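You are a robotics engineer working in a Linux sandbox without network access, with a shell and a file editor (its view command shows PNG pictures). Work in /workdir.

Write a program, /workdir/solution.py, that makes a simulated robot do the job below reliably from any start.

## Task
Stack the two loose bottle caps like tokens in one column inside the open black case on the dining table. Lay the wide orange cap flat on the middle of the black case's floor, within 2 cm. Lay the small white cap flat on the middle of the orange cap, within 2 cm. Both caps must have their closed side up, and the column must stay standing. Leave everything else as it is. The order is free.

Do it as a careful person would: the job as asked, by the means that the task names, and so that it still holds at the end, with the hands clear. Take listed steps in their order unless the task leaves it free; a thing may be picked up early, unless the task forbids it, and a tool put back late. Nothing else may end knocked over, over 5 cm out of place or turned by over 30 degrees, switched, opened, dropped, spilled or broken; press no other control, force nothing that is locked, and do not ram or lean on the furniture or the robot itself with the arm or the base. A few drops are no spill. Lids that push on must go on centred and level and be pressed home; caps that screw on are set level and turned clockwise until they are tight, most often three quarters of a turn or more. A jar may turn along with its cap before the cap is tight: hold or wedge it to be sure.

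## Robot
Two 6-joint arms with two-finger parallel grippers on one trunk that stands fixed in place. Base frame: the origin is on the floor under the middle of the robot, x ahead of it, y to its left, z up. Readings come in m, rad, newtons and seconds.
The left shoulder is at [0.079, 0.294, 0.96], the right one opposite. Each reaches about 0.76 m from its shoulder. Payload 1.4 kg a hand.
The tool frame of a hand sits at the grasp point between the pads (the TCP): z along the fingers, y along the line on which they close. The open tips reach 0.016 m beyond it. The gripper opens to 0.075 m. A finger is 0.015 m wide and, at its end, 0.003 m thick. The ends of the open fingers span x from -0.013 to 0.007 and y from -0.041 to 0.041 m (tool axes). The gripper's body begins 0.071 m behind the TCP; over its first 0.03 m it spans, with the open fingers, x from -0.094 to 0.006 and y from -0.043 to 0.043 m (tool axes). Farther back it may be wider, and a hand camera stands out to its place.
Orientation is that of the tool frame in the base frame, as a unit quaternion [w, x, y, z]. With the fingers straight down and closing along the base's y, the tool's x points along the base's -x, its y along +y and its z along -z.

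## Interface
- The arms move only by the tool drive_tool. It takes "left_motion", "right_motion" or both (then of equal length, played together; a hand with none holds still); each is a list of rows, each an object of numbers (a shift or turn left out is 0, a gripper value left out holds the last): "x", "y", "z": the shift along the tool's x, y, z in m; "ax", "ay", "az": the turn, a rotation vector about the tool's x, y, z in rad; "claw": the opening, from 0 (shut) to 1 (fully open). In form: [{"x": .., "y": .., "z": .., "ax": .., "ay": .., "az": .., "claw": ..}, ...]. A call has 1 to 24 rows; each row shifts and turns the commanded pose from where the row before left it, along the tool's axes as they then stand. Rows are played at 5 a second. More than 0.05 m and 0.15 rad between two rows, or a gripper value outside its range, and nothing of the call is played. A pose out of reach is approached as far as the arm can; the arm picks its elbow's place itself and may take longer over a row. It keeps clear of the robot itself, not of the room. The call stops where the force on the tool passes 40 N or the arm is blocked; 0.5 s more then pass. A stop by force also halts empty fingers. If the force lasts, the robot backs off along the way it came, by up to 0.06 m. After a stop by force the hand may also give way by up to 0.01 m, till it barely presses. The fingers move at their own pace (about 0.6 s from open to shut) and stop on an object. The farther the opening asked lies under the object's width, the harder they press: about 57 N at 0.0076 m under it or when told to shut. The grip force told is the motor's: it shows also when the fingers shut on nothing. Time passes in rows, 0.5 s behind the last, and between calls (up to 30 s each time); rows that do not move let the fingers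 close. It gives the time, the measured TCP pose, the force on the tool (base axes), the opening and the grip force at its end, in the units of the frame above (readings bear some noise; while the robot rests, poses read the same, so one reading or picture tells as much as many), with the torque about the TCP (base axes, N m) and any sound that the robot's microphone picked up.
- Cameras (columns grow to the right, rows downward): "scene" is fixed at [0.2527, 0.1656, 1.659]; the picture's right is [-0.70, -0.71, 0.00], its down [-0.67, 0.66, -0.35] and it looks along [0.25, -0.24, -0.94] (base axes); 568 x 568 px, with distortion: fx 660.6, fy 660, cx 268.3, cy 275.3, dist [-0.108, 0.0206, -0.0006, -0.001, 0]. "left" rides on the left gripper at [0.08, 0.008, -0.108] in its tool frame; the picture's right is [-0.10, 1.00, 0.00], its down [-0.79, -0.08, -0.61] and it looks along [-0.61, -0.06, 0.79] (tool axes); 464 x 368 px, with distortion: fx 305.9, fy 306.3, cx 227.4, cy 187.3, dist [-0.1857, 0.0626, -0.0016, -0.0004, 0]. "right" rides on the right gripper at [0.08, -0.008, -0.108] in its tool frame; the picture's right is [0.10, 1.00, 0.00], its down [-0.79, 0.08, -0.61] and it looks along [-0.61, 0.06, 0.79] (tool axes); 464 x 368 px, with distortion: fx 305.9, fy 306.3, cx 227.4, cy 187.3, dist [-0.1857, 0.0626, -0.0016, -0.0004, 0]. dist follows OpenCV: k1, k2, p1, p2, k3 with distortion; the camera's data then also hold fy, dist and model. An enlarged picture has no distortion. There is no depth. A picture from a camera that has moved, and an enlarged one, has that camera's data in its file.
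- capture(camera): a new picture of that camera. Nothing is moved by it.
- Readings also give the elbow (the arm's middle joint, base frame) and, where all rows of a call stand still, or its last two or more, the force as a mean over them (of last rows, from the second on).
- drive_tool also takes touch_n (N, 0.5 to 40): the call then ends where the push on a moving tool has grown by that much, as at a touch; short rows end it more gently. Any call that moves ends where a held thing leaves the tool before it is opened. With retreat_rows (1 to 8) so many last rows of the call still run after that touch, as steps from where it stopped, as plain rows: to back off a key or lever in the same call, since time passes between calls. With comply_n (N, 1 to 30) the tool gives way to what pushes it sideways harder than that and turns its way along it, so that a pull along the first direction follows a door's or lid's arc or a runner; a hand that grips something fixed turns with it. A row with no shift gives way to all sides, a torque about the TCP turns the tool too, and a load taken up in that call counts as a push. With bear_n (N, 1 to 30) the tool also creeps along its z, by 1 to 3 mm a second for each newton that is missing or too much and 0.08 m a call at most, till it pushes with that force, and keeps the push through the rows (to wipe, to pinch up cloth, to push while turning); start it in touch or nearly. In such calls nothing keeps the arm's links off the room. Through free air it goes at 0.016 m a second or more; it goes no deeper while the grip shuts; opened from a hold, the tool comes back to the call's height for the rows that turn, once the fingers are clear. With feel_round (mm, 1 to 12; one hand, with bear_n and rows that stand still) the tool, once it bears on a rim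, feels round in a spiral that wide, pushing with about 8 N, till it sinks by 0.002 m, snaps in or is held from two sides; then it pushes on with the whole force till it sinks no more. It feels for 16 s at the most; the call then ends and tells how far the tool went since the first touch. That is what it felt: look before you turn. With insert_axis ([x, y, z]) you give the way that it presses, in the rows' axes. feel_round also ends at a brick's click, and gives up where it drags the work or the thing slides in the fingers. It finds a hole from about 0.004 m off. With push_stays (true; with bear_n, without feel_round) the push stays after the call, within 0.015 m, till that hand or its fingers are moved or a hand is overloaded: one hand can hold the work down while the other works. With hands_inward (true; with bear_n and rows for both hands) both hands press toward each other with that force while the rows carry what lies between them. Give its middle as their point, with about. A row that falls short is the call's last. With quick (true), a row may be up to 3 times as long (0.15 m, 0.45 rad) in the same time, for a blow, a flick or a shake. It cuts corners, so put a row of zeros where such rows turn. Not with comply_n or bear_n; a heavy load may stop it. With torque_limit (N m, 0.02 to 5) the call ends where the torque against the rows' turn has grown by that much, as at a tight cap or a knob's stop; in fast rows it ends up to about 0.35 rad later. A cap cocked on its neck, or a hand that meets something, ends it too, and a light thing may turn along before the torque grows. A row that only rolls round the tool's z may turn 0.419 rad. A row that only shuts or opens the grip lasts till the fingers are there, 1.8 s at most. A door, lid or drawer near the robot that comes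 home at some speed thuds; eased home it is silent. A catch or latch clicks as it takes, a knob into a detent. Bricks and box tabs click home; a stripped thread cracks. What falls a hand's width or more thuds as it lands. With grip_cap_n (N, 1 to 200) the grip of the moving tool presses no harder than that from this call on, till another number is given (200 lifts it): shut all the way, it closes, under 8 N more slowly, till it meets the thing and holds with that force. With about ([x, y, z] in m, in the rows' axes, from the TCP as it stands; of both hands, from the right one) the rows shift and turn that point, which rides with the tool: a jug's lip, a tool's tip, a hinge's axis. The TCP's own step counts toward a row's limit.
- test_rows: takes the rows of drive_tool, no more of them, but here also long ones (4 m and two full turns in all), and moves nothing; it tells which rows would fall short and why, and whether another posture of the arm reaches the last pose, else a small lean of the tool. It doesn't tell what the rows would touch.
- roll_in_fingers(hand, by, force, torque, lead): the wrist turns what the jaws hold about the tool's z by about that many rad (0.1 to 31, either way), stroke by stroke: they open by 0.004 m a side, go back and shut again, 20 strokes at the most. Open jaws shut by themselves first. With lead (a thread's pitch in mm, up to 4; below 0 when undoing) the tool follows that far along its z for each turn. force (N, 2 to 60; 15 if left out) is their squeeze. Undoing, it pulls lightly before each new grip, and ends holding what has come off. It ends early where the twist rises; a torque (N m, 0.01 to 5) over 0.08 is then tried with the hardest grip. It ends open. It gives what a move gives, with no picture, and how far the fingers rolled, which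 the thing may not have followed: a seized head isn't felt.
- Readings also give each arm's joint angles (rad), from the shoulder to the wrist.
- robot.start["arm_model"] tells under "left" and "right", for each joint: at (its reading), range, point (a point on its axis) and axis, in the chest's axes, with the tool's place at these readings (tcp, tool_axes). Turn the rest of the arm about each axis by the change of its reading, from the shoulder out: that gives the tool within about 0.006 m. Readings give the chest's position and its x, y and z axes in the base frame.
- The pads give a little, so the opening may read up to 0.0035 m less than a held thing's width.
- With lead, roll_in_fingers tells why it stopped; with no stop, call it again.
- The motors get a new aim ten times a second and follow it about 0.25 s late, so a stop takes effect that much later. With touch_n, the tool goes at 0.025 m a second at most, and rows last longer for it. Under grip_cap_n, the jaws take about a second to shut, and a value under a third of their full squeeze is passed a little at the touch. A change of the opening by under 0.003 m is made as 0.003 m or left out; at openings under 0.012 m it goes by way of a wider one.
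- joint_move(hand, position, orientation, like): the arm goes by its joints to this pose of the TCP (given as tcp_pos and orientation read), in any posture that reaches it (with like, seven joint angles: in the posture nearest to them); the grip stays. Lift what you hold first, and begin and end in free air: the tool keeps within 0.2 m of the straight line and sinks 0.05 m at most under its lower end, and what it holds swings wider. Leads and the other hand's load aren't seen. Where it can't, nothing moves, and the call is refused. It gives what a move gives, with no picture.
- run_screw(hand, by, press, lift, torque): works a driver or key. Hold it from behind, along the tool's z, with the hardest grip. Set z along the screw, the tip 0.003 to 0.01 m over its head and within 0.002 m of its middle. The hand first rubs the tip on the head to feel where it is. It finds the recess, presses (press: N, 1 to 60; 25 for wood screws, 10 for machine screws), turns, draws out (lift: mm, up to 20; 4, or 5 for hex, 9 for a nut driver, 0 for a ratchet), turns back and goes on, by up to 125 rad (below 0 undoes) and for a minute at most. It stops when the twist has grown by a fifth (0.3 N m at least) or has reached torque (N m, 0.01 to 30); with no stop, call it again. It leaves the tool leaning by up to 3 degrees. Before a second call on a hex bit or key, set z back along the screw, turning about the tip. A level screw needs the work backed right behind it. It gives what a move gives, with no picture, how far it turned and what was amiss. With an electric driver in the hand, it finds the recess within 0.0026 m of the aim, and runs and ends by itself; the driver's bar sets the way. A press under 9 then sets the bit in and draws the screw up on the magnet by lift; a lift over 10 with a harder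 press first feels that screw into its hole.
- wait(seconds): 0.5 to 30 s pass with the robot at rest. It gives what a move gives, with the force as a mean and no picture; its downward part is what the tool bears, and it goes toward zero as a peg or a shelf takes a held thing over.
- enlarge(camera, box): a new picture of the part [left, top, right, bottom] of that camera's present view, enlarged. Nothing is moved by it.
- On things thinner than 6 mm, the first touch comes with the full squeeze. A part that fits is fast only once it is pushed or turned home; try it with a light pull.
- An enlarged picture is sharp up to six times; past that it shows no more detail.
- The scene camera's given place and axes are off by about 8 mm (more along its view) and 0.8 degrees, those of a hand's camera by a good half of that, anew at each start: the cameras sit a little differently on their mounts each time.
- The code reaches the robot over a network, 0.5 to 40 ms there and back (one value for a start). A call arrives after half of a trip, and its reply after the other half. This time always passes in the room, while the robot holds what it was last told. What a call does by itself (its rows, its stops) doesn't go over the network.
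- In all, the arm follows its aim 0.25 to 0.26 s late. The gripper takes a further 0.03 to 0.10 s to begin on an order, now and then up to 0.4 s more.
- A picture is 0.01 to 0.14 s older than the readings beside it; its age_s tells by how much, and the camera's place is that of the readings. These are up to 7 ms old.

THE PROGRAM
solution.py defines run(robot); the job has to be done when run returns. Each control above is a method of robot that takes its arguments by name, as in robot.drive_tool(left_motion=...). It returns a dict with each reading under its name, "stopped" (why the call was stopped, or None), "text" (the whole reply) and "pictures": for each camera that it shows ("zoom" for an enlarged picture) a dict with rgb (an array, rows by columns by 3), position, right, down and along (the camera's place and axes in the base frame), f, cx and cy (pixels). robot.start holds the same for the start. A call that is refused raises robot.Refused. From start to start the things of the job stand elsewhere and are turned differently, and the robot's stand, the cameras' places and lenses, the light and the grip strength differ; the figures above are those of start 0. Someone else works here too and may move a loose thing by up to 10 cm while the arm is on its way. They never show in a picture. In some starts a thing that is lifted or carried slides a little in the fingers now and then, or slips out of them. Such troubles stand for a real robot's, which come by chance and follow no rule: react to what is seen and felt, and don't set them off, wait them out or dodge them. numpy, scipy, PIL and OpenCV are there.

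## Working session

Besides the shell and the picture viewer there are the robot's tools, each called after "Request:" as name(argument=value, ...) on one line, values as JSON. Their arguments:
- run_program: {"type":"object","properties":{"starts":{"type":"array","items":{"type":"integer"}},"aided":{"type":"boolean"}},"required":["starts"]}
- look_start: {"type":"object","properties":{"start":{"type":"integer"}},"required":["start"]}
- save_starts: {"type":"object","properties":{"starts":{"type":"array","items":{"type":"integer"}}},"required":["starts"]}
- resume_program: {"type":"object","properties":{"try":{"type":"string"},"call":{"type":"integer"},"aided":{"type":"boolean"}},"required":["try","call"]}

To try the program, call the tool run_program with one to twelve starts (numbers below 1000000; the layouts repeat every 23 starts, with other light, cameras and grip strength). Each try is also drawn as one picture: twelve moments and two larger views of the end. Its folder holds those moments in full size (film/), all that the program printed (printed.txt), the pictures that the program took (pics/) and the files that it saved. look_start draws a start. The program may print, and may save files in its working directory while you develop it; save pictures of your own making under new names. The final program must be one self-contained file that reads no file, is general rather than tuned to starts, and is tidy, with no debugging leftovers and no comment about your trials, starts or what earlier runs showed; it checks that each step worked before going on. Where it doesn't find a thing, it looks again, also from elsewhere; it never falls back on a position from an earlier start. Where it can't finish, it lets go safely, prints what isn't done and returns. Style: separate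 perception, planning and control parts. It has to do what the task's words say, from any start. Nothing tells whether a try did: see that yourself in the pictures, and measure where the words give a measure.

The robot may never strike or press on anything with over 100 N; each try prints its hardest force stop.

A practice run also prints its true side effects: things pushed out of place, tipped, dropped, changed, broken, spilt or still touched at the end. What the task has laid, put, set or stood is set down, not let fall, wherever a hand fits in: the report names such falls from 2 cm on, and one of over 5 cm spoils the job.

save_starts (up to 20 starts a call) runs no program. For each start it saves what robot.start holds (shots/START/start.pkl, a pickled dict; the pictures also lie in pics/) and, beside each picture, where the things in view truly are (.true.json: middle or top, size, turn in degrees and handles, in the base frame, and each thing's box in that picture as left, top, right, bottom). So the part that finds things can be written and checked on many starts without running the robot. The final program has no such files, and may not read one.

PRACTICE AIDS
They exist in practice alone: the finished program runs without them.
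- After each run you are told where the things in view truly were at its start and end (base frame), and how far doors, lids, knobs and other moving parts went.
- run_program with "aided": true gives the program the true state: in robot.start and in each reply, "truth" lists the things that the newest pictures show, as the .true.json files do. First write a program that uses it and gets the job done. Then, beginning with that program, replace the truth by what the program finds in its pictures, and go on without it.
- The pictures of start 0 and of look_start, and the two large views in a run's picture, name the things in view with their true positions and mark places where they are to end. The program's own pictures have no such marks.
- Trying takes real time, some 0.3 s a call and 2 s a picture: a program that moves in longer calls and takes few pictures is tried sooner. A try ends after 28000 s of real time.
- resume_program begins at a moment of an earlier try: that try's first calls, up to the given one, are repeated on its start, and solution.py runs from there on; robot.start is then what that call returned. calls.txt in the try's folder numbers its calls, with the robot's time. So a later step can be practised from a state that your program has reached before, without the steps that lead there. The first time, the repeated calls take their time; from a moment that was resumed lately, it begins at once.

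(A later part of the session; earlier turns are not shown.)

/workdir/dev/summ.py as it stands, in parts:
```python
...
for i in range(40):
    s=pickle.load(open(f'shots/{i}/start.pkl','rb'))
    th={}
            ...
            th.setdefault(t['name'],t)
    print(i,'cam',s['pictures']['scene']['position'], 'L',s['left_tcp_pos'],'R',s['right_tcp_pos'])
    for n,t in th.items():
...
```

View /workdir/dev/m0.png

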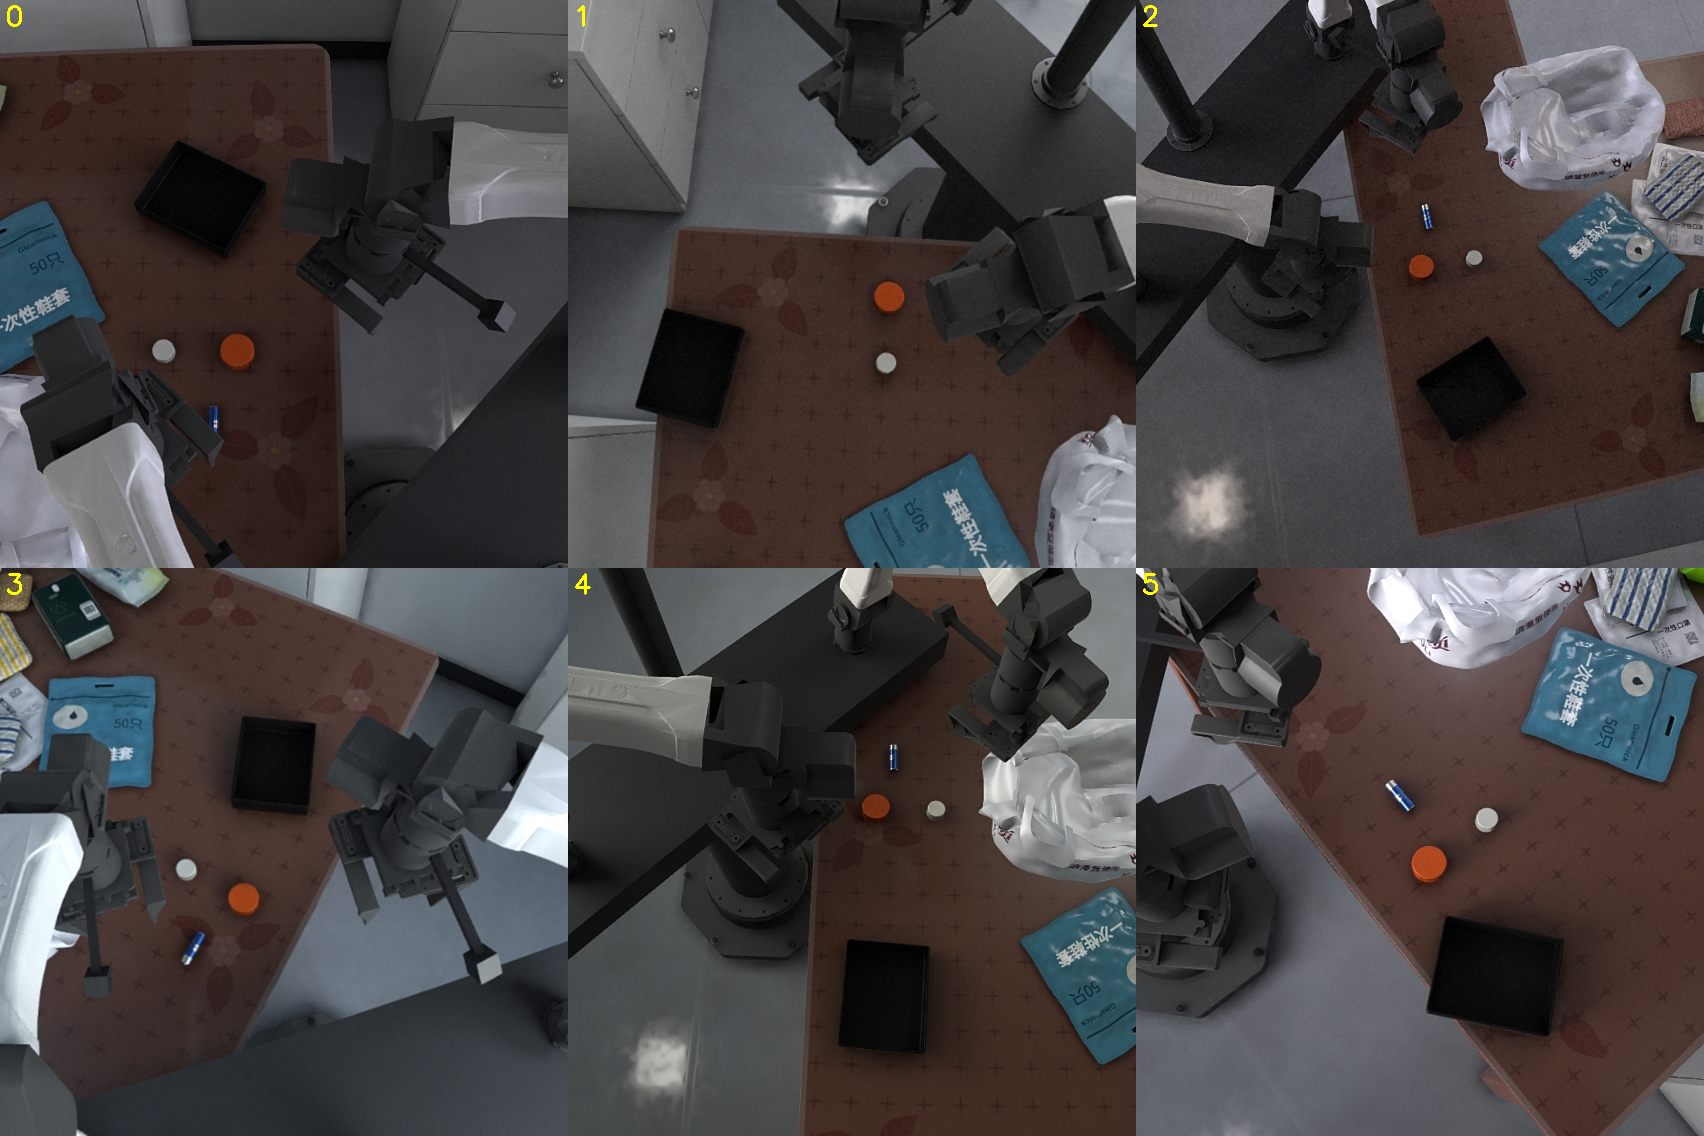

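View /workdir/dev/m1.png

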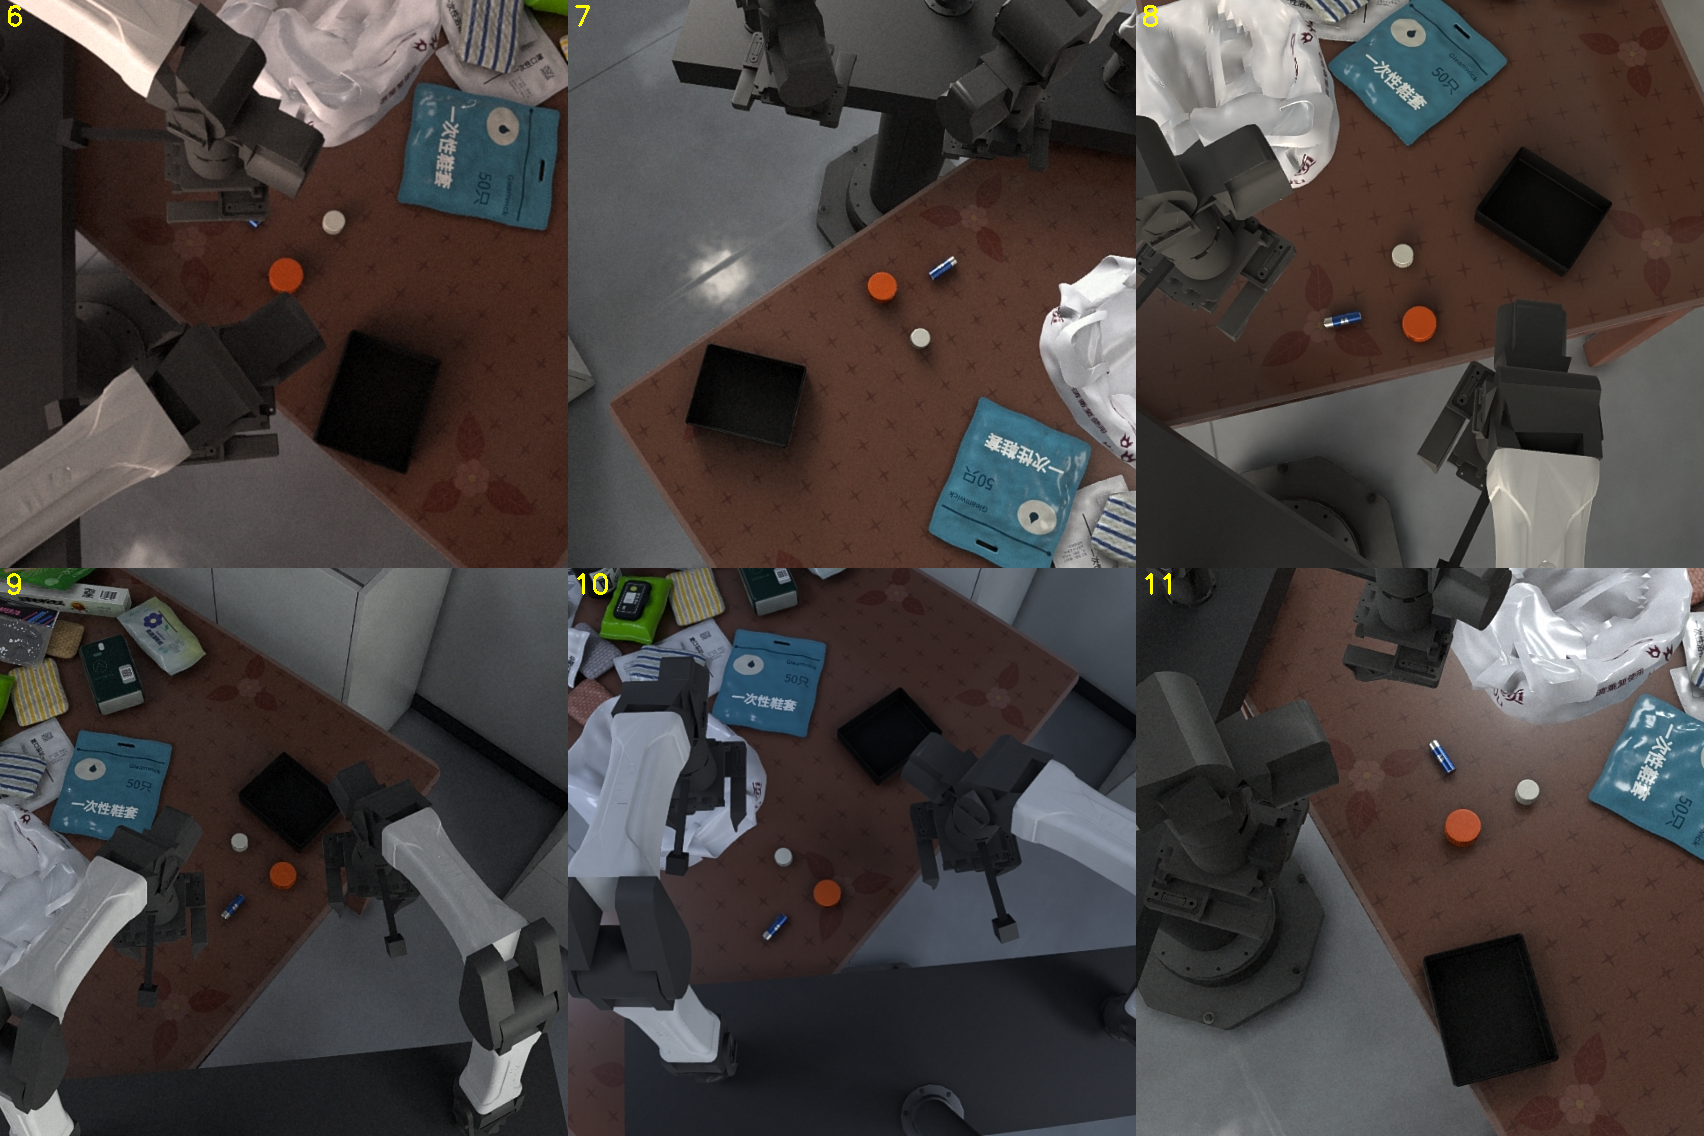

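```bash
cd /workdir; python3 - <<'E'
import pickle, numpy as np, cv2
ims=[pickle.load(open(f'shots/{i}/start.pkl','rb'))['pictures']['scene']['rgb'] for i in range(12,24)]
rows=[np.hstack([cv2.putText(cv2.resize(ims[r*4+c],(400,400),interpolation=cv2.INTER_AREA),str(12+r*4+c),(5,25),0,0.9,(255,255,0),2) for c in range(4)]) for r in range(3)]
cv2.imwrite('dev/m2.png',np.vstack(rows)[:,:,::-1])
ims=[pickle.load(open(f'shots/{i}/start.pkl','rb'))['pictures'][c]['rgb'] for i in [1,4,7] for c in ['left','right']]
rows=[np.hstack([ims[r*3+c] for c in range(3)]) for r in range(2)]
cv2.imwrite('dev/m3.png',np.vstack(rows)[:,:,::-1])
for i in range(0,40,3):
    s=pickle.load(open(f'shots/{i}/start.pkl','rb'))
    print(i,[(c,p['f'],p['cx'],p['cy'],p['dist'][:2],p['rgb'].shape[:2]) for c,p in s['pictures'].items()], s['chest position'], s['arm_model']['left']['point'][0])
E
```

```text
0 [('scene', 660.6, 268.3, 275.3, array([-0.108 ,  0.0206]), (568, 568)), ('right', 305.9, 227.4, 187.3, array([-0.1857,  0.0626]), (368, 464)), ('left', 305.9, 227.4, 187.3, array([-0.1857,  0.0626]), (368, 464))] [-0.0, 0.0001, 0.96] [0.06, 0.3, -0.0409]
3 [('scene', 601.5, 268.3, 275.3, array([-0.108 ,  0.0206]), (568, 568)), ('right', 305.9, 227.4, 187.3, array([-0.1857,  0.0626]), (368, 464)), ('left', 305.9, 227.4, 187.3, array([-0.1857,  0.0626]), (368, 464))] [0.0, 0.0, 0.9599] [0.06, 0.3, -0.0409]
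6 [('scene', 667.5, 268.3, 275.3, array([-0.108 ,  0.0206]), (568, 568)), ('right', 305.9, 227.4, 187.3, array([-0.1857,  0.0626]), (368, 464)), ('left', 305.9, 227.4, 187.3, array([-0.1857,  0.0626]), (368, 464))] [-0.0, -0.0002, 0.96] [0.06, 0.3, -0.0409]
9 [('scene', 713.4, 268.3, 275.3, array([-0.108 ,  0.0206]), (568, 568)), ('right', 305.9, 227.4, 187.3, array([-0.1857,  0.0626]), (368, 464)), ('left', 305.9, 227.4, 187.3, array([-0.1857,  0.0626]), (368, 464))] [-0.0, 0.0001, 0.96] [0.06, 0.3, -0.0409]
12 [('scene', 597.0, 268.3, 275.3, array([-0.108 ,  0.0206]), (568, 568)), ('right', 305.9, 227.4, 187.3, array([-0.1857,  0.0626]), (368, 464)), ('left', 305.9, 227.4, 187.3, array([-0.1857,  0.0626]), (368, 464))] [-0.0003, -0.0, 0.9601] [0.06, 0.3, -0.0409]
15 [('scene', 620.6, 268.3, 275.3, array([-0.108 ,  0.0206]), (568, 568)), ('right', 305.9, 227.4, 187.3, array([-0.1857,  0.0626]), (368, 464)), ('left', 305.9, 227.4, 187.3, array([-0.1857,  0.0626]), (368, 464))] [-0.0002, 0.0, 0.9602] [0.06, 0.3, -0.0409]
18 [('scene', 544.4, 268.3, 275.3, array([-0.108 ,  0.0206]), (568, 568)), ('right', 305.9, 227.4, 187.3, array([-0.1857,  0.0626]), (368, 464)), ('left', 305.9, 227.4, 187.3, array([-0.1857,  0.0626]), (368, 464))] [0.0, -0.0001, 0.9599] [0.06, 0.3, -0.0409]
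21 [('scene', 545.8, 268.3, 275.3, array([-0.108 ,  0.0206]), (568, 568)), ('right', 305.9, 227.4, 187.3, array([-0.1857,  0.0626]), (368, 464)), ('left', 305.9, 227.4, 187.3, array([-0.1857,  0.0626]), (368, 464))] [-0.0001, 0.0001, 0.96] [0.06, 0.3, -0.0409]
24 [('scene', 616.8, 268.3, 275.3, array([-0.108 ,  0.0206]), (568, 568)), ('right', 305.9, 227.4, 187.3, array([-0.1857,  0.0626]), (368, 464)), ('left', 305.9, 227.4, 187.3, array([-0.1857,  0.0626]), (368, 464))] [0.0002, -0.0001, 0.96] [0.06, 0.3, -0.0409]
27 [('scene', 539.2, 268.3, 275.3, array([-0.108 ,  0.0206]), (568, 568)), ('right', 305.9, 227.4, 187.3, array([-0.1857,  0.0626]), (368, 464)), ('left', 305.9, 227.4, 187.3, array([-0.1857,  0.0626]), (368, 464))] [0.0001, 0.0, 0.9599] [0.06, 0.3, -0.0409]
30 [('scene', 586.7, 268.3, 275.3, array([-0.108 ,  0.0206]), (568, 568)), ('right', 305.9, 227.4, 187.3, array([-0.1857,  0.0626]), (368, 464)), ('left', 305.9, 227.4, 187.3, array([-0.1857,  0.0626]), (368, 464))] [-0.0001, -0.0, 0.9598] [0.06, 0.3, -0.0409]
33 [('scene', 527.9, 268.3, 275.3, array([-0.108 ,  0.0206]), (568, 568)), ('right', 305.9, 227.4, 187.3, array([-0.1857,  0.0626]), (368, 464)), ('left', 305.9, 227.4, 187.3, array([-0.1857,  0.0626]), (368, 464))] [-0.0, 0.0001, 0.96] [0.06, 0.3, -0.0409]
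36 [('scene', 541.3, 268.3, 275.3, array([-0.108 ,  0.0206]), (568, 568)), ('right', 305.9, 227.4, 187.3, array([-0.1857,  0.0626]), (368, 464)), ('left', 305.9, 227.4, 187.3, array([-0.1857,  0.0626]), (368, 464))] [-0.0001, -0.0001, 0.9599] [0.06, 0.3, -0.0409]
39 [('scene', 591.1, 268.3, 275.3, array([-0.108 ,  0.0206]), (568, 568)), ('right', 305.9, 227.4, 187.3, array([-0.1857,  0.0626]), (368, 464)), ('left', 305.9, 227.4, 187.3, array([-0.1857,  0.0626]), (368, 464))] [0.0, 0.0, 0.96] [0.06, 0.3, -0.0409]
```

View /workdir/dev/m2.png

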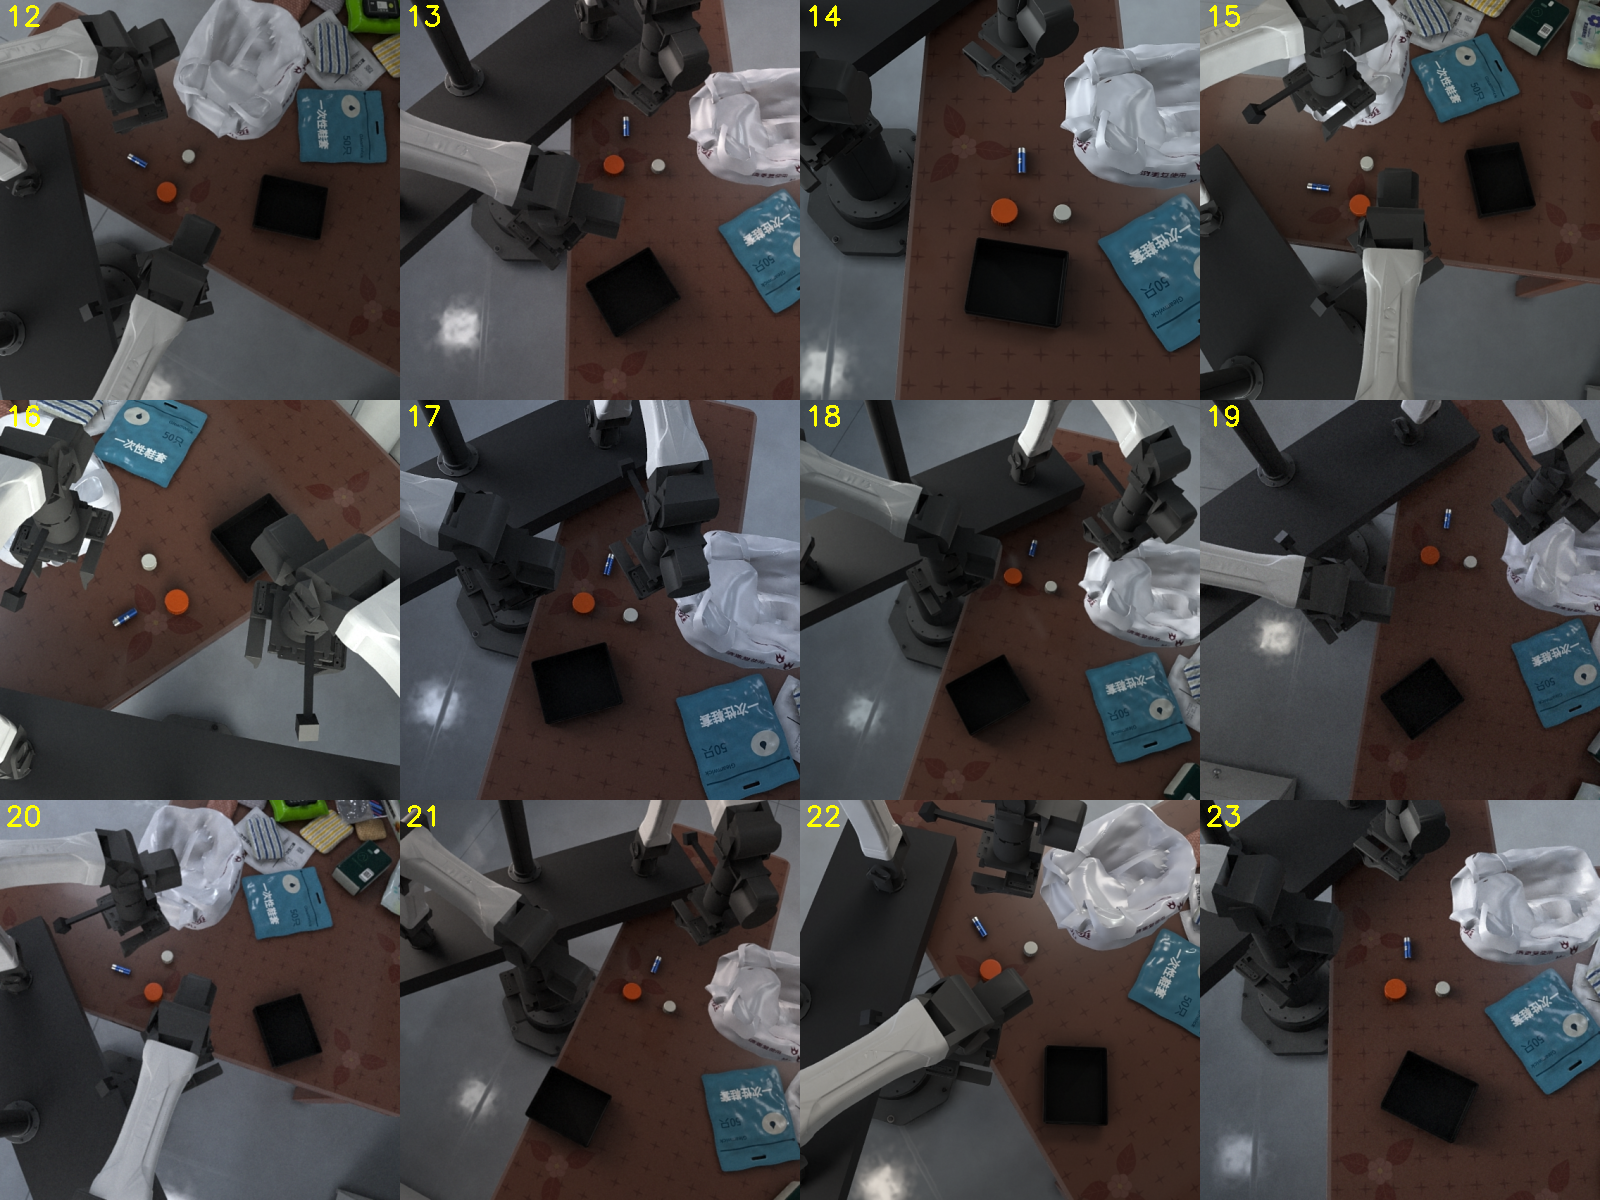

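View /workdir/dev/m3.png

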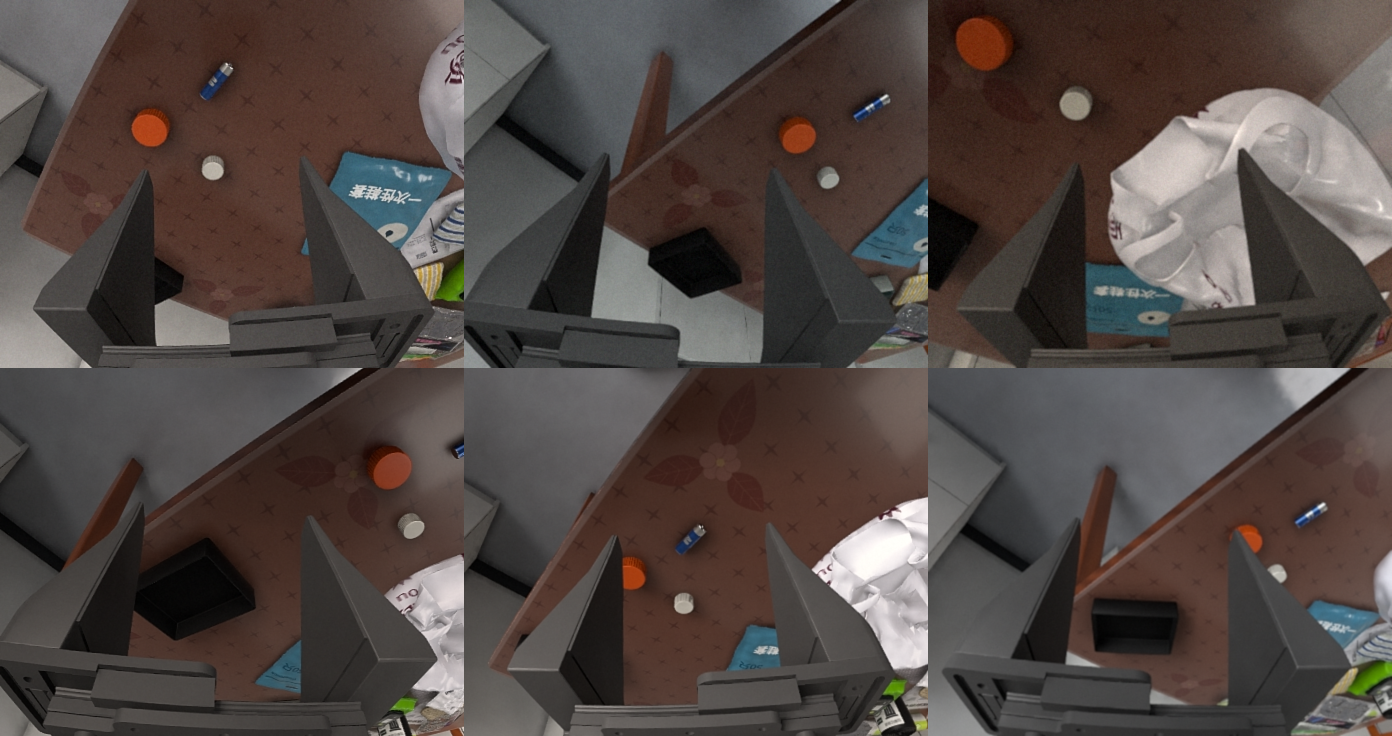

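```bash
cd /workdir; cat > dev/kin.py <<'E'
import pickle, numpy as np
from scipy.spatial.transform import Rotation as Rot
from scipy.optimize import least_squares
J=[0,1,3,4,5,6]
class Arm:
    def __init__(s,m,chest):
        s.at=np.array(m['at'])[J]; s.rng=np.array(m['range'])[J]
        s.pt=np.array(m['point'])[J]+chest; s.ax=np.array(m['axis'])[J]; s.ax/=np.linalg.norm(s.ax,axis=1)[:,None]
        s.tcp=np.array(m['tcp'])+chest; s.R=np.array(m['tool_axes']).T
    def fk(s,q):
        R=np.eye(3); t=np.zeros(3)
        for i in range(6):
            Ri=Rot.from_rotvec(s.ax[i]*(q[i]-s.at[i])).as_matrix()
            t=t+R@(s.pt[i]-Ri@s.pt[i]); R=R@Ri
        return R@s.tcp+t,R@s.R
    def ik(s,p,R,q0=None):
        q0=s.at if q0 is None else q0
        def f(q):
            a,B=s.fk(q); return np.r_[a-p,0.2*Rot.from_matrix(B@R.T).as_rotvec()]
        r=least_squares(f,np.clip(q0,s.rng[:,0]+1e-3,s.rng[:,1]-1e-3),bounds=(s.rng[:,0],s.rng[:,1]))
        return r.x,np.linalg.norm(r.fun)
def tool(head,lean):
    u=np.array([np.cos(head),np.sin(head),0]); up=np.array([0,0,1.])
    z=np.sin(lean)*u-np.cos(lean)*up; x=-np.cos(lean)*u-np.sin(lean)*up
    return np.c_[x,np.cross(z,x),z]
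if __name__=='__main__':
    s=pickle.load(open('shots/0/start.pkl','rb'))
    a=Arm(s['arm_model']['right'],np.array(s['chest position']))
    np.set_printoptions(precision=3,suppress=True)
    for z in [0.78,0.83,0.90]:
      for lean in [0,15,25,30,35,40,45,50]:
        out=[]
        for dh in [0,30,60]:
            ok=[]; q=None
            for r in np.arange(0.25,0.76,0.005):
                q,e=a.ik(np.array([0.06+r,-0.3,z]),tool(np.radians(dh),np.radians(lean)),q)
                if e<3e-4: ok.append((r,q))
            out.append(f'dh{dh}: {ok[0][0]:.3f}-{ok[-1][0]:.3f}' if ok else 'none')
            if dh==0: qq=ok[-1][1]
        print(z,lean,out,qq)
E
time python3 dev/kin.py
```

```text
0.78 0 ['dh0: 0.250-0.485', 'dh30: 0.250-0.490', 'dh60: 0.250-0.505'] [-0.     1.335  0.482  1.325  1.571 -0.   ]
0.78 15 ['dh0: 0.250-0.550', 'dh30: 0.250-0.550', 'dh60: 0.250-0.540'] [-0.     1.36   0.419  1.101  1.571 -0.   ]
0.78 25 ['dh0: 0.250-0.595', 'dh30: 0.250-0.585', 'dh60: 0.250-0.560'] [-0.     1.46   0.242  1.002  1.571 -0.   ]
0.78 30 ['dh0: 0.250-0.615', 'dh30: 0.250-0.605', 'dh60: 0.250-0.570'] [-0.     1.416  0.359  0.844  1.571 -0.   ]
0.78 35 ['dh0: 0.250-0.635', 'dh30: 0.250-0.620', 'dh60: 0.250-0.580'] [-0.     1.418  0.386  0.727  1.571 -0.   ]
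0.78 40 ['dh0: 0.250-0.655', 'dh30: 0.250-0.640', 'dh60: 0.250-0.590'] [-0.     1.446  0.367  0.63   1.571 -0.   ]
0.78 45 ['dh0: 0.250-0.675', 'dh30: 0.250-0.655', 'dh60: 0.250-0.595'] [-0.     1.531  0.24   0.585  1.571 -0.   ]
0.78 50 ['dh0: 0.260-0.690', 'dh30: 0.250-0.670', 'dh60: 0.250-0.605'] [-0.     1.469  0.417  0.383  1.571  0.   ]
0.83 0 ['dh0: 0.250-0.480', 'dh30: 0.250-0.485', 'dh60: 0.250-0.500'] [-0.     1.317  0.319  1.506  1.571 -0.   ]
0.83 15 ['dh0: 0.250-0.540', 'dh30: 0.250-0.540', 'dh60: 0.250-0.530'] [-0.     1.237  0.466  1.176  1.571 -0.   ]
0.83 25 ['dh0: 0.250-0.585', 'dh30: 0.250-0.575', 'dh60: 0.250-0.550'] [-0.     1.279  0.41   1.015  1.571 -0.   ]
0.83 30 ['dh0: 0.250-0.605', 'dh30: 0.250-0.595', 'dh60: 0.250-0.560'] [-0.     1.261  0.473  0.884  1.571 -0.   ]
0.83 35 ['dh0: 0.250-0.630', 'dh30: 0.250-0.615', 'dh60: 0.250-0.570'] [-0.     1.392  0.24   0.899  1.571 -0.   ]
0.83 40 ['dh0: 0.250-0.650', 'dh30: 0.250-0.630', 'dh60: 0.250-0.580'] [-0.     1.37   0.323  0.75   1.571 -0.   ]
0.83 45 ['dh0: 0.250-0.670', 'dh30: 0.250-0.650', 'dh60: 0.250-0.590'] [-0.     1.406  0.295  0.655  1.571 -0.   ]
0.83 50 ['dh0: 0.250-0.685', 'dh30: 0.250-0.665', 'dh60: 0.250-0.600'] [-0.     1.339  0.482  0.448  1.571  0.   ]
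0.9 0 ['dh0: 0.250-0.450', 'dh30: 0.250-0.455', 'dh60: 0.250-0.470'] [-0.     1.023  0.618  1.501  1.571 -0.   ]
0.9 15 ['dh0: 0.250-0.520', 'dh30: 0.250-0.520', 'dh60: 0.250-0.510'] [-0.     1.117  0.423  1.34   1.571 -0.   ]
0.9 25 ['dh0: 0.250-0.565', 'dh30: 0.250-0.555', 'dh60: 0.250-0.530'] [-0.     1.139  0.408  1.158  1.571 -0.   ]
0.9 30 ['dh0: 0.250-0.590', 'dh30: 0.250-0.575', 'dh60: 0.250-0.540'] [-0.     1.236  0.24   1.141  1.571 -0.   ]
0.9 35 ['dh0: 0.250-0.610', 'dh30: 0.250-0.595', 'dh60: 0.250-0.550'] [-0.     1.167  0.412  0.953  1.571 -0.   ]
0.9 40 ['dh0: 0.250-0.630', 'dh30: 0.250-0.615', 'dh60: 0.250-0.565'] [-0.     1.149  0.486  0.809  1.571 -0.   ]
0.9 45 ['dh0: 0.250-0.655', 'dh30: 0.250-0.635', 'dh60: 0.250-0.575'] [-0.     1.253  0.324  0.779  1.571 -0.   ]
0.9 50 ['dh0: 0.250-0.675', 'dh30: 0.250-0.650', 'dh60: 0.250-0.585'] [-0.     1.262  0.359  0.649  1.571 -0.   ]
real	0m43.101s
user	0m42.843s
sys	0m0.091s
```

```bash
cd /workdir; cat > dev/probe_lib.py <<'E'
import numpy as np, pickle, cv2
from scipy.spatial.transform import Rotation as Rot
np.set_printoptions(precision=4,suppress=True,linewidth=160)
def tool(head,lean):
    u=np.array([np.cos(head),np.sin(head),0]); up=np.array([0,0,1.])
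    z=np.sin(lean)*u-np.cos(lean)*up; x=-np.cos(lean)*u-np.sin(lean)*up
    return np.c_[x,np.cross(z,x),z]
def pose(r,h):
    w,x,y,z=r[h+'_orientation']
    return np.array(r[h+'_tcp_pos']),Rot.from_quat([x,y,z,w]).as_matrix()
BASE={'left':np.array([0.06,0.3]),'right':np.array([0.06,-0.3])}
def head(h,p): d=np.array(p[:2])-BASE[h]; return np.arctan2(d[1],d[0])
class Hand:
    def __init__(s,robot,h):
        s.robot=robot; s.h=h; s.r=robot.start; s.p,s.R=pose(s.r,h)
    def move(s,p,R,step=0.04,claw=None,still=0,**kw):
        p=np.array(p,float)
        rv=Rot.from_matrix(s.R.T@R).as_rotvec()
        n=int(max(1,np.ceil(np.linalg.norm(p-s.p)/step),np.ceil(np.linalg.norm(rv)/0.12)))
        rows=[]; Rc=s.R; d=(p-s.p)/n
        for i in range(n):
            l=Rc.T@d; a=rv/n
            rows.append(dict(x=l[0],y=l[1],z=l[2],ax=a[0],ay=a[1],az=a[2]))
            Rc=Rc@Rot.from_rotvec(a).as_matrix()
        rows+= [dict(x=0.)for _ in range(still)]
        rows=[{k:float(v) for k,v in r.items()} for r in rows]
        if claw is not None: rows[0]['claw']=claw
        for i in range(0,len(rows),24):
            s.r=s.robot.drive_tool(**{s.h+'_motion':rows[i:i+24]},**kw)
        s.p,s.R=p,R
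        q,Q=pose(s.r,s.h)
        print(f"{s.h} t={s.r['t']} cmd",p,'err',(q-p)*1000,'rot',np.degrees(Rot.from_matrix(R.T@Q).as_rotvec()),'F',s.r[s.h+'_wrist_force'],'gap',s.r[s.h+'_finger_gap'],s.r[s.h+'_grip_force'],s.r['stopped'],list(s.r.get('pictures',{})))
        return s.r
def truth(r,name):
    for t in r['truth']:
        if t['name']==name: return np.array(t.get('centre',t.get('top')))
E
cat > dev/p1.py <<'E'
def run(robot):
    st=robot.start
    print(st['truth'])
    o=truth(st,'detergent bottle cap'); c=truth(st,'black case')
    L=Hand(robot,'left'); Rr=Hand(robot,'right')
    r=L.move([0.30,0.42,1.03],tool(0.3,0))
    print(r['text'])
    log=[]
    hd=head('right',o); u=np.array([np.cos(hd),np.sin(hd),0])
    T=tool(hd,np.radians(38))
    for back,up in [(0.10,0.15),(0.06,0.08),(0.04,0.04),(0.0,0.04)]:
        r=Rr.move(o-u*back+[0,0,up],T)
        log.append(r)
        r=Rr.move(o-u*back+[0,0,up],T)
    r=robot.capture(camera='right'); print(r['text']); log.append(r)
    r=robot.enlarge(camera='right',box=[130,120,330,280]); print(r['text']); log.append(r)
    print({k:(v.shape if k=='rgb' else v) for k,v in r['pictures']['zoom'].items()})
    r=robot.capture(camera='scene'); log.append(r)
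    Rr.move(o+[0,0,0.12],T)
    hd=head('right',c); u=np.array([np.cos(hd),np.sin(hd),0])
    T=tool(hd,np.radians(38))
    for back,up in [(0.15,0.15),(0.08,0.10),(0.0,0.08)]:
        r=Rr.move(c-u*back+[0,0,up],T)
        log.append(r)
    pickle.dump(log,open('log.pkl','wb'))
E
cat dev/probe_lib.py dev/p1.py > solution.py
```

```text
(no output)
```

Request:
run_program(starts=[0], aided=true)

```text
start 0: the program ran to its end; ended at 14 s after 16 calls; force stops 0; side effects: none; picture: runs/003_start0/film.png
truly, at the start (base frame, m): detergent bottle cap middle [0.439, 0.043, 0.77], turned -45.0 degrees; black case top [0.639, -0.076, 0.764], turned -163.0 degrees; lotion bottle cap middle [0.51, 0.114, 0.769], turned -45.0 degrees; aa battery middle [0.39, 0.135, 0.767], turned -45.0 degrees; plastic carrier bag middle [0.524, 0.387, 0.806]; storage case middle [0.639, -0.076, 0.779], turned -163.0 degrees; overshoe pouch middle [0.731, 0.201, 0.769], turned -105.0 degrees
truly, at the end (base frame, m): detergent bottle cap middle [0.439, 0.043, 0.77], turned -45.0 degrees; black case top [0.639, -0.076, 0.764], turned -163.0 degrees; lotion bottle cap middle [0.51, 0.114, 0.769], turned -45.0 degrees; storage case middle [0.639, -0.076, 0.779], turned -163.0 degrees; overshoe pouch middle [0.731, 0.201, 0.769], turned -105.0 degrees; plastic carrier bag middle [0.524, 0.387, 0.806]; aa battery middle [0.39, 0.135, 0.767], turned -45.0 degrees; tissue pack middle [0.974, 0.199, 0.786], turned -75.0 degrees
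.431, 0.161, 0.0, 1.45, 1.52, 1.581, -0.127]
left_elbow: [0.1159, 0.3261, 1.2209]
right_tcp_pos: [0.3203, -0.0913, 0.9544]
right_orientation: [0.0, -0.001, 1.0, 0.004]
right_wrist_force: [-0.5, 1.1, 0.2]
right_ft_torque: [0.02, 0.03, -0.05]
right_finger_gap: 0.075
right_grip_force: 0.0
right_joint angles: [0.599, 0.37, 0.0, 1.485, 1.279, 1.564, 0.597]
right_elbow: [0.1559, -0.235, 1.2061]
left joints allow a turn about the tool's z of: [1.92, -2.269]
chest position: [-0.0, 0.0001, 0.96]
chest axes: [[1.0, 0.0, 0.0], [0.0, 1.0, 0.0], [0.0, 0.0, 1.0]]
right t=4.0 cmd [ 0.3649 -0.0241  0.92  ] err [ 1.4443 -2.4984 -1.4   ] rot [0.4022 0.5967 0.3151] F [5.2, 5.0, 0.4] gap 0.075 0.0 None []
right t=4.8 cmd [ 0.3649 -0.0241  0.92  ] err [ 1.0443 -2.3984 -1.5   ] rot [0.4022 0.5967 0.3151] F [3.1, 2.2, 0.0] gap 0.075 0.2 None []
right t=5.9 cmd [0.3945 0.0027 0.85  ] err [-1.1134 -4.1391 -0.2   ] rot [0.441  0.4954 0.3016] F [-4.5, -2.4, 0.8] gap 0.075 0.1 None []
right t=6.6 cmd [0.3945 0.0027 0.85  ] err [-1.1134 -4.1391 -0.2   ] rot [0.441  0.4954 0.3016] F [-3.8, -2.4, 0.8] gap 0.075 0.1 None []
right t=7.5 cmd [0.4093 0.0162 0.81  ] err [-1.1423 -4.1594  1.4   ] rot [0.3656 0.3207 0.2841] F [-5.2, -3.7, 1.9] gap 0.075 0.0 None []
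right t=8.2 cmd [0.4093 0.0162 0.81  ] err [-1.3423 -3.8594  1.4   ] rot [0.3307 0.334  0.1829] F [-3.4, -2.2, 1.1] gap 0.075 0.1 None []
right t=8.9 cmd [0.439 0.043 0.81 ] err [ 0.9 -1.6  5.1] rot [ 0.3337 -0.7097  0.1643] F [-5.0, -4.6, 1.4] gap 0.075 0.1 None []
right t=9.6 cmd [0.439 0.043 0.81 ] err [ 1.3 -1.7  4.6] rot [ 0.3337 -0.7097  0.1643] F [-4.2, -2.9, 0.8] gap 0.075 0.0 None []
taken
2.23 times; it has an f, cx and cy of its own
{'position': array([ 0.3483, -0.0515,  0.8486]), 'right': array([-0.7205,  0.6904, -0.0646]), 'down': array([0.1193, 0.2151, 0.9693]), 'along': array([ 0.6832,  0.6906, -0.2374]), 'f': 682.9, 'cx': 225.5, 'cy': 156.3, 'age_s': 0.101, 'rgb': (374, 464, 3)}
right t=10.6 cmd [0.439 0.043 0.89 ] err [ 0.9 -0.8 -6.6] rot [0.2569 0.4485 0.0952] F [2.3, 2.4, -2.3] gap 0.075 0.0 None []
right t=12.1 cmd [ 0.4991 -0.1301  0.914 ] err [ 2.5957  0.622  -5.2   ] rot [ 0.2585  0.1883 -0.1335] F [3.2, 1.8, -1.5] gap 0.075 0.1 None []
right t=13.2 cmd [ 0.5644 -0.1049  0.864 ] err [-1.589  -1.3349  2.5   ] rot [ 0.2415 -0.1946 -0.0308] F [-7.7, -2.7, -0.1] gap 0.075 0.0 None []
right t=14.3 cmd [ 0.639 -0.076  0.844] err [1.1 0.4 7.1] rot [ 0.2772 -0.9337  0.0315] F [-15.2, -5.1, -0.3] gap 0.075 0.0 None []
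```

```bash
cd /workdir; ls -R runs/003_start0 | head -50; cat runs/003_start0/calls.txt; head -c 2500 runs/003_start0/printed.txt
```

```text
runs/003_start0:
calls.txt
film
film.png
log.pkl
pics
printed.txt
solution.py

runs/003_start0/film:
00_0s.png
01_0s.png
02_6s.png
03_6s.png
04_6s.png
05_6s.png
06_10s.png
07_10s.png
08_10s.png
09_10s.png
10_14s.png
11_14s.png

runs/003_start0/pics:
000_left.json
000_left.png
000_right.json
000_right.png
000_scene.json
000_scene.png
011_right.json
011_right.png
012_zoom.json
012_zoom.png
013_scene.json
013_scene.png
1 1.7 s drive_tool
2 4.0 s drive_tool
3 4.8 s drive_tool
4 5.9 s drive_tool
5 6.6 s drive_tool
6 7.5 s drive_tool
7 8.2 s drive_tool
8 8.9 s drive_tool
9 9.6 s drive_tool
10 9.6 s capture
11 9.7 s enlarge
12 9.7 s capture
13 10.6 s drive_tool
14 12.1 s drive_tool
15 13.2 s drive_tool
16 14.3 s drive_tool
[{'name': 'detergent bottle cap', 'centre': [0.439, 0.043, 0.77], 'size': [0.045, 0.045, 0.02], 'yaw': -45.0, 'tilt': 0, 'foot_top_z': [0.76, 0.78]}, {'name': 'black case', 'top': [0.639, -0.076, 0.764], 'size': [0.147, 0.117], 'yaw': -163.0}, {'name': 'lotion bottle cap', 'centre': [0.51, 0.114, 0.769], 'size': [0.029, 0.029, 0.018], 'yaw': -45.0, 'tilt': 0, 'foot_top_z': [0.76, 0.778]}, {'name': 'aa battery', 'centre': [0.39, 0.135, 0.767], 'size': [0.05, 0.014, 0.015], 'yaw': -45.0, 'tilt': 0, 'foot_top_z': [0.76, 0.774]}, {'name': 'plastic carrier bag', 'centre': [0.524, 0.387, 0.806], 'corners': [[0.686, 0.426, 0.817], [0.517, 0.576, 0.831], [0.354, 0.367, 0.831], [0.513, 0.214, 0.801]], 'top_z': 0.86}, {'name': 'storage case', 'centre': [0.639, -0.076, 0.779], 'size': [0.153, 0.123, 0.038], 'yaw': -163.0, 'tilt': 0, 'foot_top_z': [0.76, 0.797]}, {'name': 'overshoe pouch', 'centre': [0.731, 0.201, 0.769], 'size':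 [0.187, 0.217, 0.015], 'yaw': -105.0, 'tilt': 2, 'foot_top_z': [0.759, 0.78]}]
left t=1.7 cmd [0.3  0.42 1.03] err [ 0.8 -1.3  0.5] rot [-0.7244 -0.5729 -0.0597] F [-0.7, -1.1, -0.2] gap 0.075 0.0 None []
t: 1.7
left_tcp_pos: [0.3008, 0.4187, 1.0305]
left_orientation: [0.004, -0.15, 0.989, 0.007]
left_wrist_force: [-0.7, -1.1, -0.2]
left_ft_torque: [0.04, 0.0, 0.05]
left_finger_gap: 0.075
left_grip_force: 0.0
left_joint angles: [-0.431, 0.161, 0.0, 1.45, 1.52, 1.581, -0.127]
left_elbow: [0.1159, 0.3261, 1.2209]
right_tcp_pos: [0.3203, -0.0913, 0.9544]
right_orientation: [0.0, -0.001, 1.0, 0.004]
right_wrist_force: [-0.5, 1.1, 0.2]
right_ft_torque: [0.02, 0.03, -0.05]
right_finger_gap: 0.075
right_grip_force: 0.0
right_joint angles: [0.599, 0.37, 0.0, 1.485, 1.279, 1.564, 0.597]
right_elbow: [0.1559, -0.235, 1.2061]
left joints allow a turn about the tool's z of: [1.92, -2.269]
chest position: [-0.0, 0.0001, 0.96]
chest axes: [[1.0, 0.0, 0.0], [0.0, 1.0, 0.0], [0.0, 0.0, 1.0]]
right t=4.0 cmd [ 0.3649 -0.0241  0.92  ] err [ 1.4443 -2.4984 -1.4   ] rot [0.4022 0.5967 0.3151] F [5.2, 5.0, 0.4] gap 0.075 0.0 None []
right t=4.8 cmd [ 0.3649 -0.0241  0.92  ] err [ 1.0443 -2.3984 -1.5   ] rot [0.4022 0.5967 0.3151] F [3.1, 2.2, 0.0] gap 0.075 0.2 None []
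right t=5.9 cmd [0.3945 0.0027 0.85  ] err [-1.1134 -4.1391 -0.2   ] rot [0.441  0.4954 0.3016] F [-4.5, -2.4, 0.8] gap 0.075 0.1 None []
right t=6.6 cmd [0.3945 0.0027 0.85  ] err [-1.1134 -4.1391 -0.2   ] rot [0.441  0.4954 0.3016] F [-3.8, -2.4, 0.8] gap 0.075 0.1 None []
right t=7.5 cmd [0.4093
```

View /workdir/runs/003_start0/film.png

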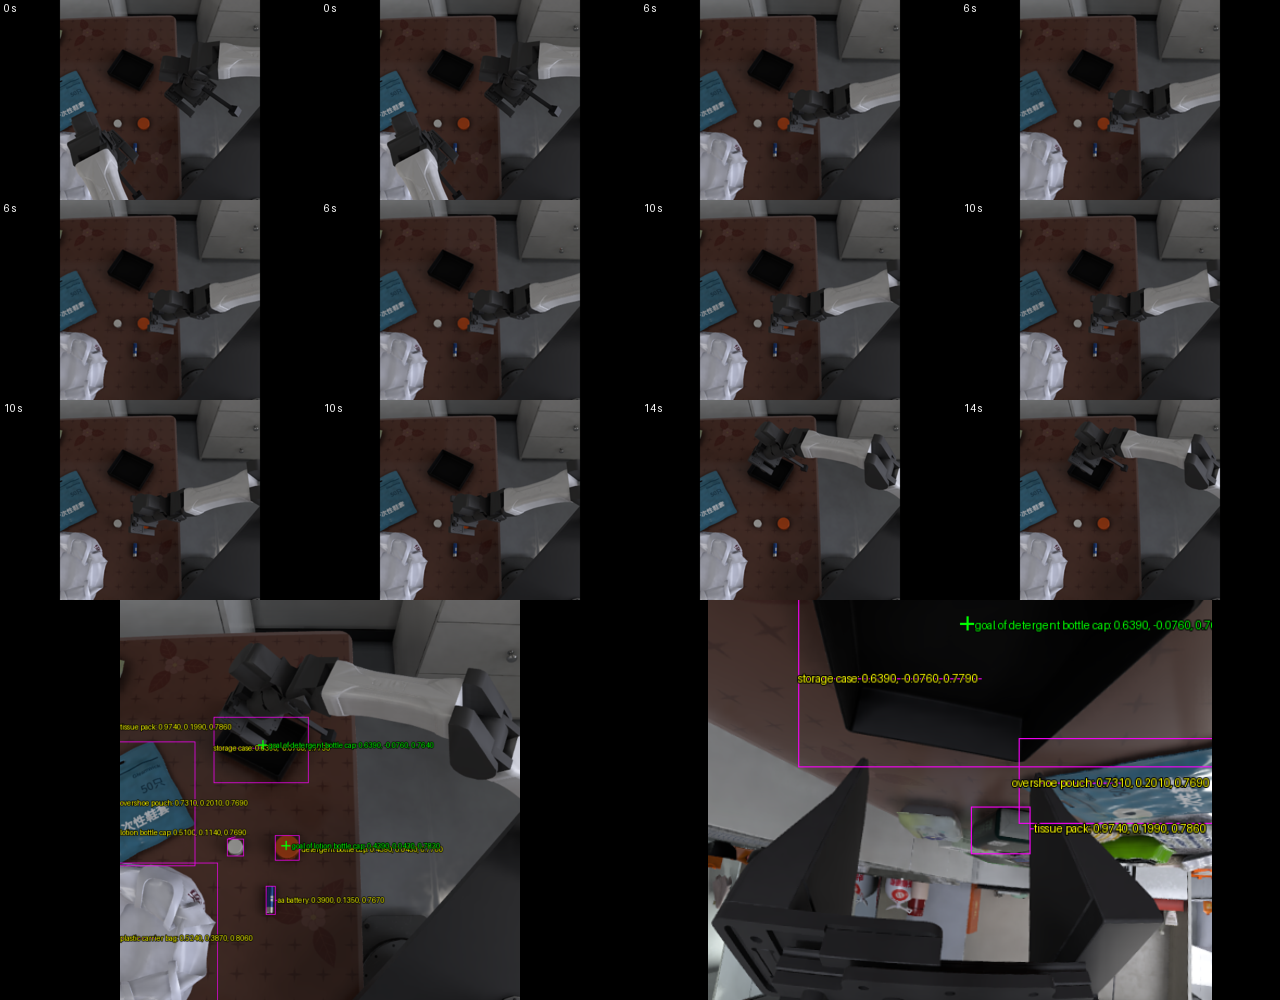

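```bash
cd /workdir; python3 - <<'E'
import cv2,numpy as np
a=cv2.imread('runs/003_start0/pics/011_right.png'); b=cv2.imread('runs/003_start0/pics/012_zoom.png')[:368]
cv2.imwrite('dev/v.png',np.hstack([a,b]))
E
```

```text
(no output)
```

View /workdir/dev/v.png

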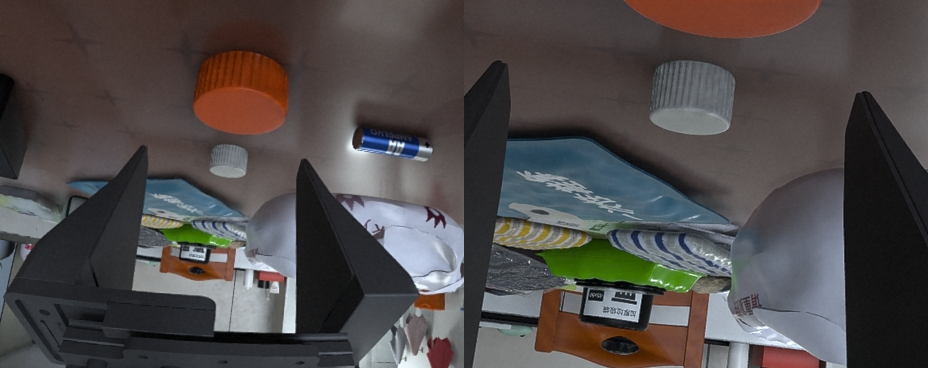

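```bash
cd /workdir; cat > dev/p2.py <<'E'
def run(robot):
    L=Hand(robot,'left'); Rr=Hand(robot,'right')
    log=[]
    Rr.move([0.40,-0.12,0.98],tool(0,0))
    L.move([0.40,0.20,1.0],tool(np.radians(-30),np.radians(30)))
    L.move([0.40,0.10,1.02],tool(np.radians(-90),np.radians(52)))
    log.append(robot.capture(camera='left'))
    log.append(robot.enlarge(camera='left',box=[130,90,330,250]))
    log.append(robot.enlarge(camera='left',box=[190,120,270,184]))
    L.move([0.40,0.20,1.0],tool(np.radians(-30),np.radians(30)))
    L.move([0.30,0.42,1.03],tool(0.3,0))
    Rr.move([0.40,0.0,0.93],tool(0.7,0))
    for c in [1,0.6,0.35,0.0,1]:
        Rr.move(Rr.p,Rr.R,claw=c,still=4)
        log.append(robot.capture(camera='right'))
        log.append(robot.enlarge(camera='right',box=[120,120,330,280]))
    pickle.dump(log,open('log.pkl','wb'))
    # dead bands
    T=tool(0.4,np.radians(38)); p=np.array([0.60,-0.07,0.88]); u=np.array([np.cos(.4),np.sin(.4),0]); v=np.array([-u[1],u[0],0]); w=np.array([0,0,1.])
    Rr.move(p,T); rec=[]
    for ax in (w,u,v):
        for d in [3,6,9,12,15,12,9,6,3,0,-3,-6,-9,-12,-9,-6,-3,0]:
            r=Rr.move(p+ax*d/1000,T); rec.append((Rr.p,Rr.R,{k:v for k,v in r.items() if k!='pictures'}))
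    pickle.dump(rec,open('rec.pkl','wb'))
    rows=[dict(x=float(x),y=float(y),z=float(z)) for x,y,z in [Rr.R.T@u*0.02]*8]
    print(robot.test_rows(right_motion=rows))
E
cat dev/probe_lib.py dev/p2.py > solution.py
```

```text
(no output)
```

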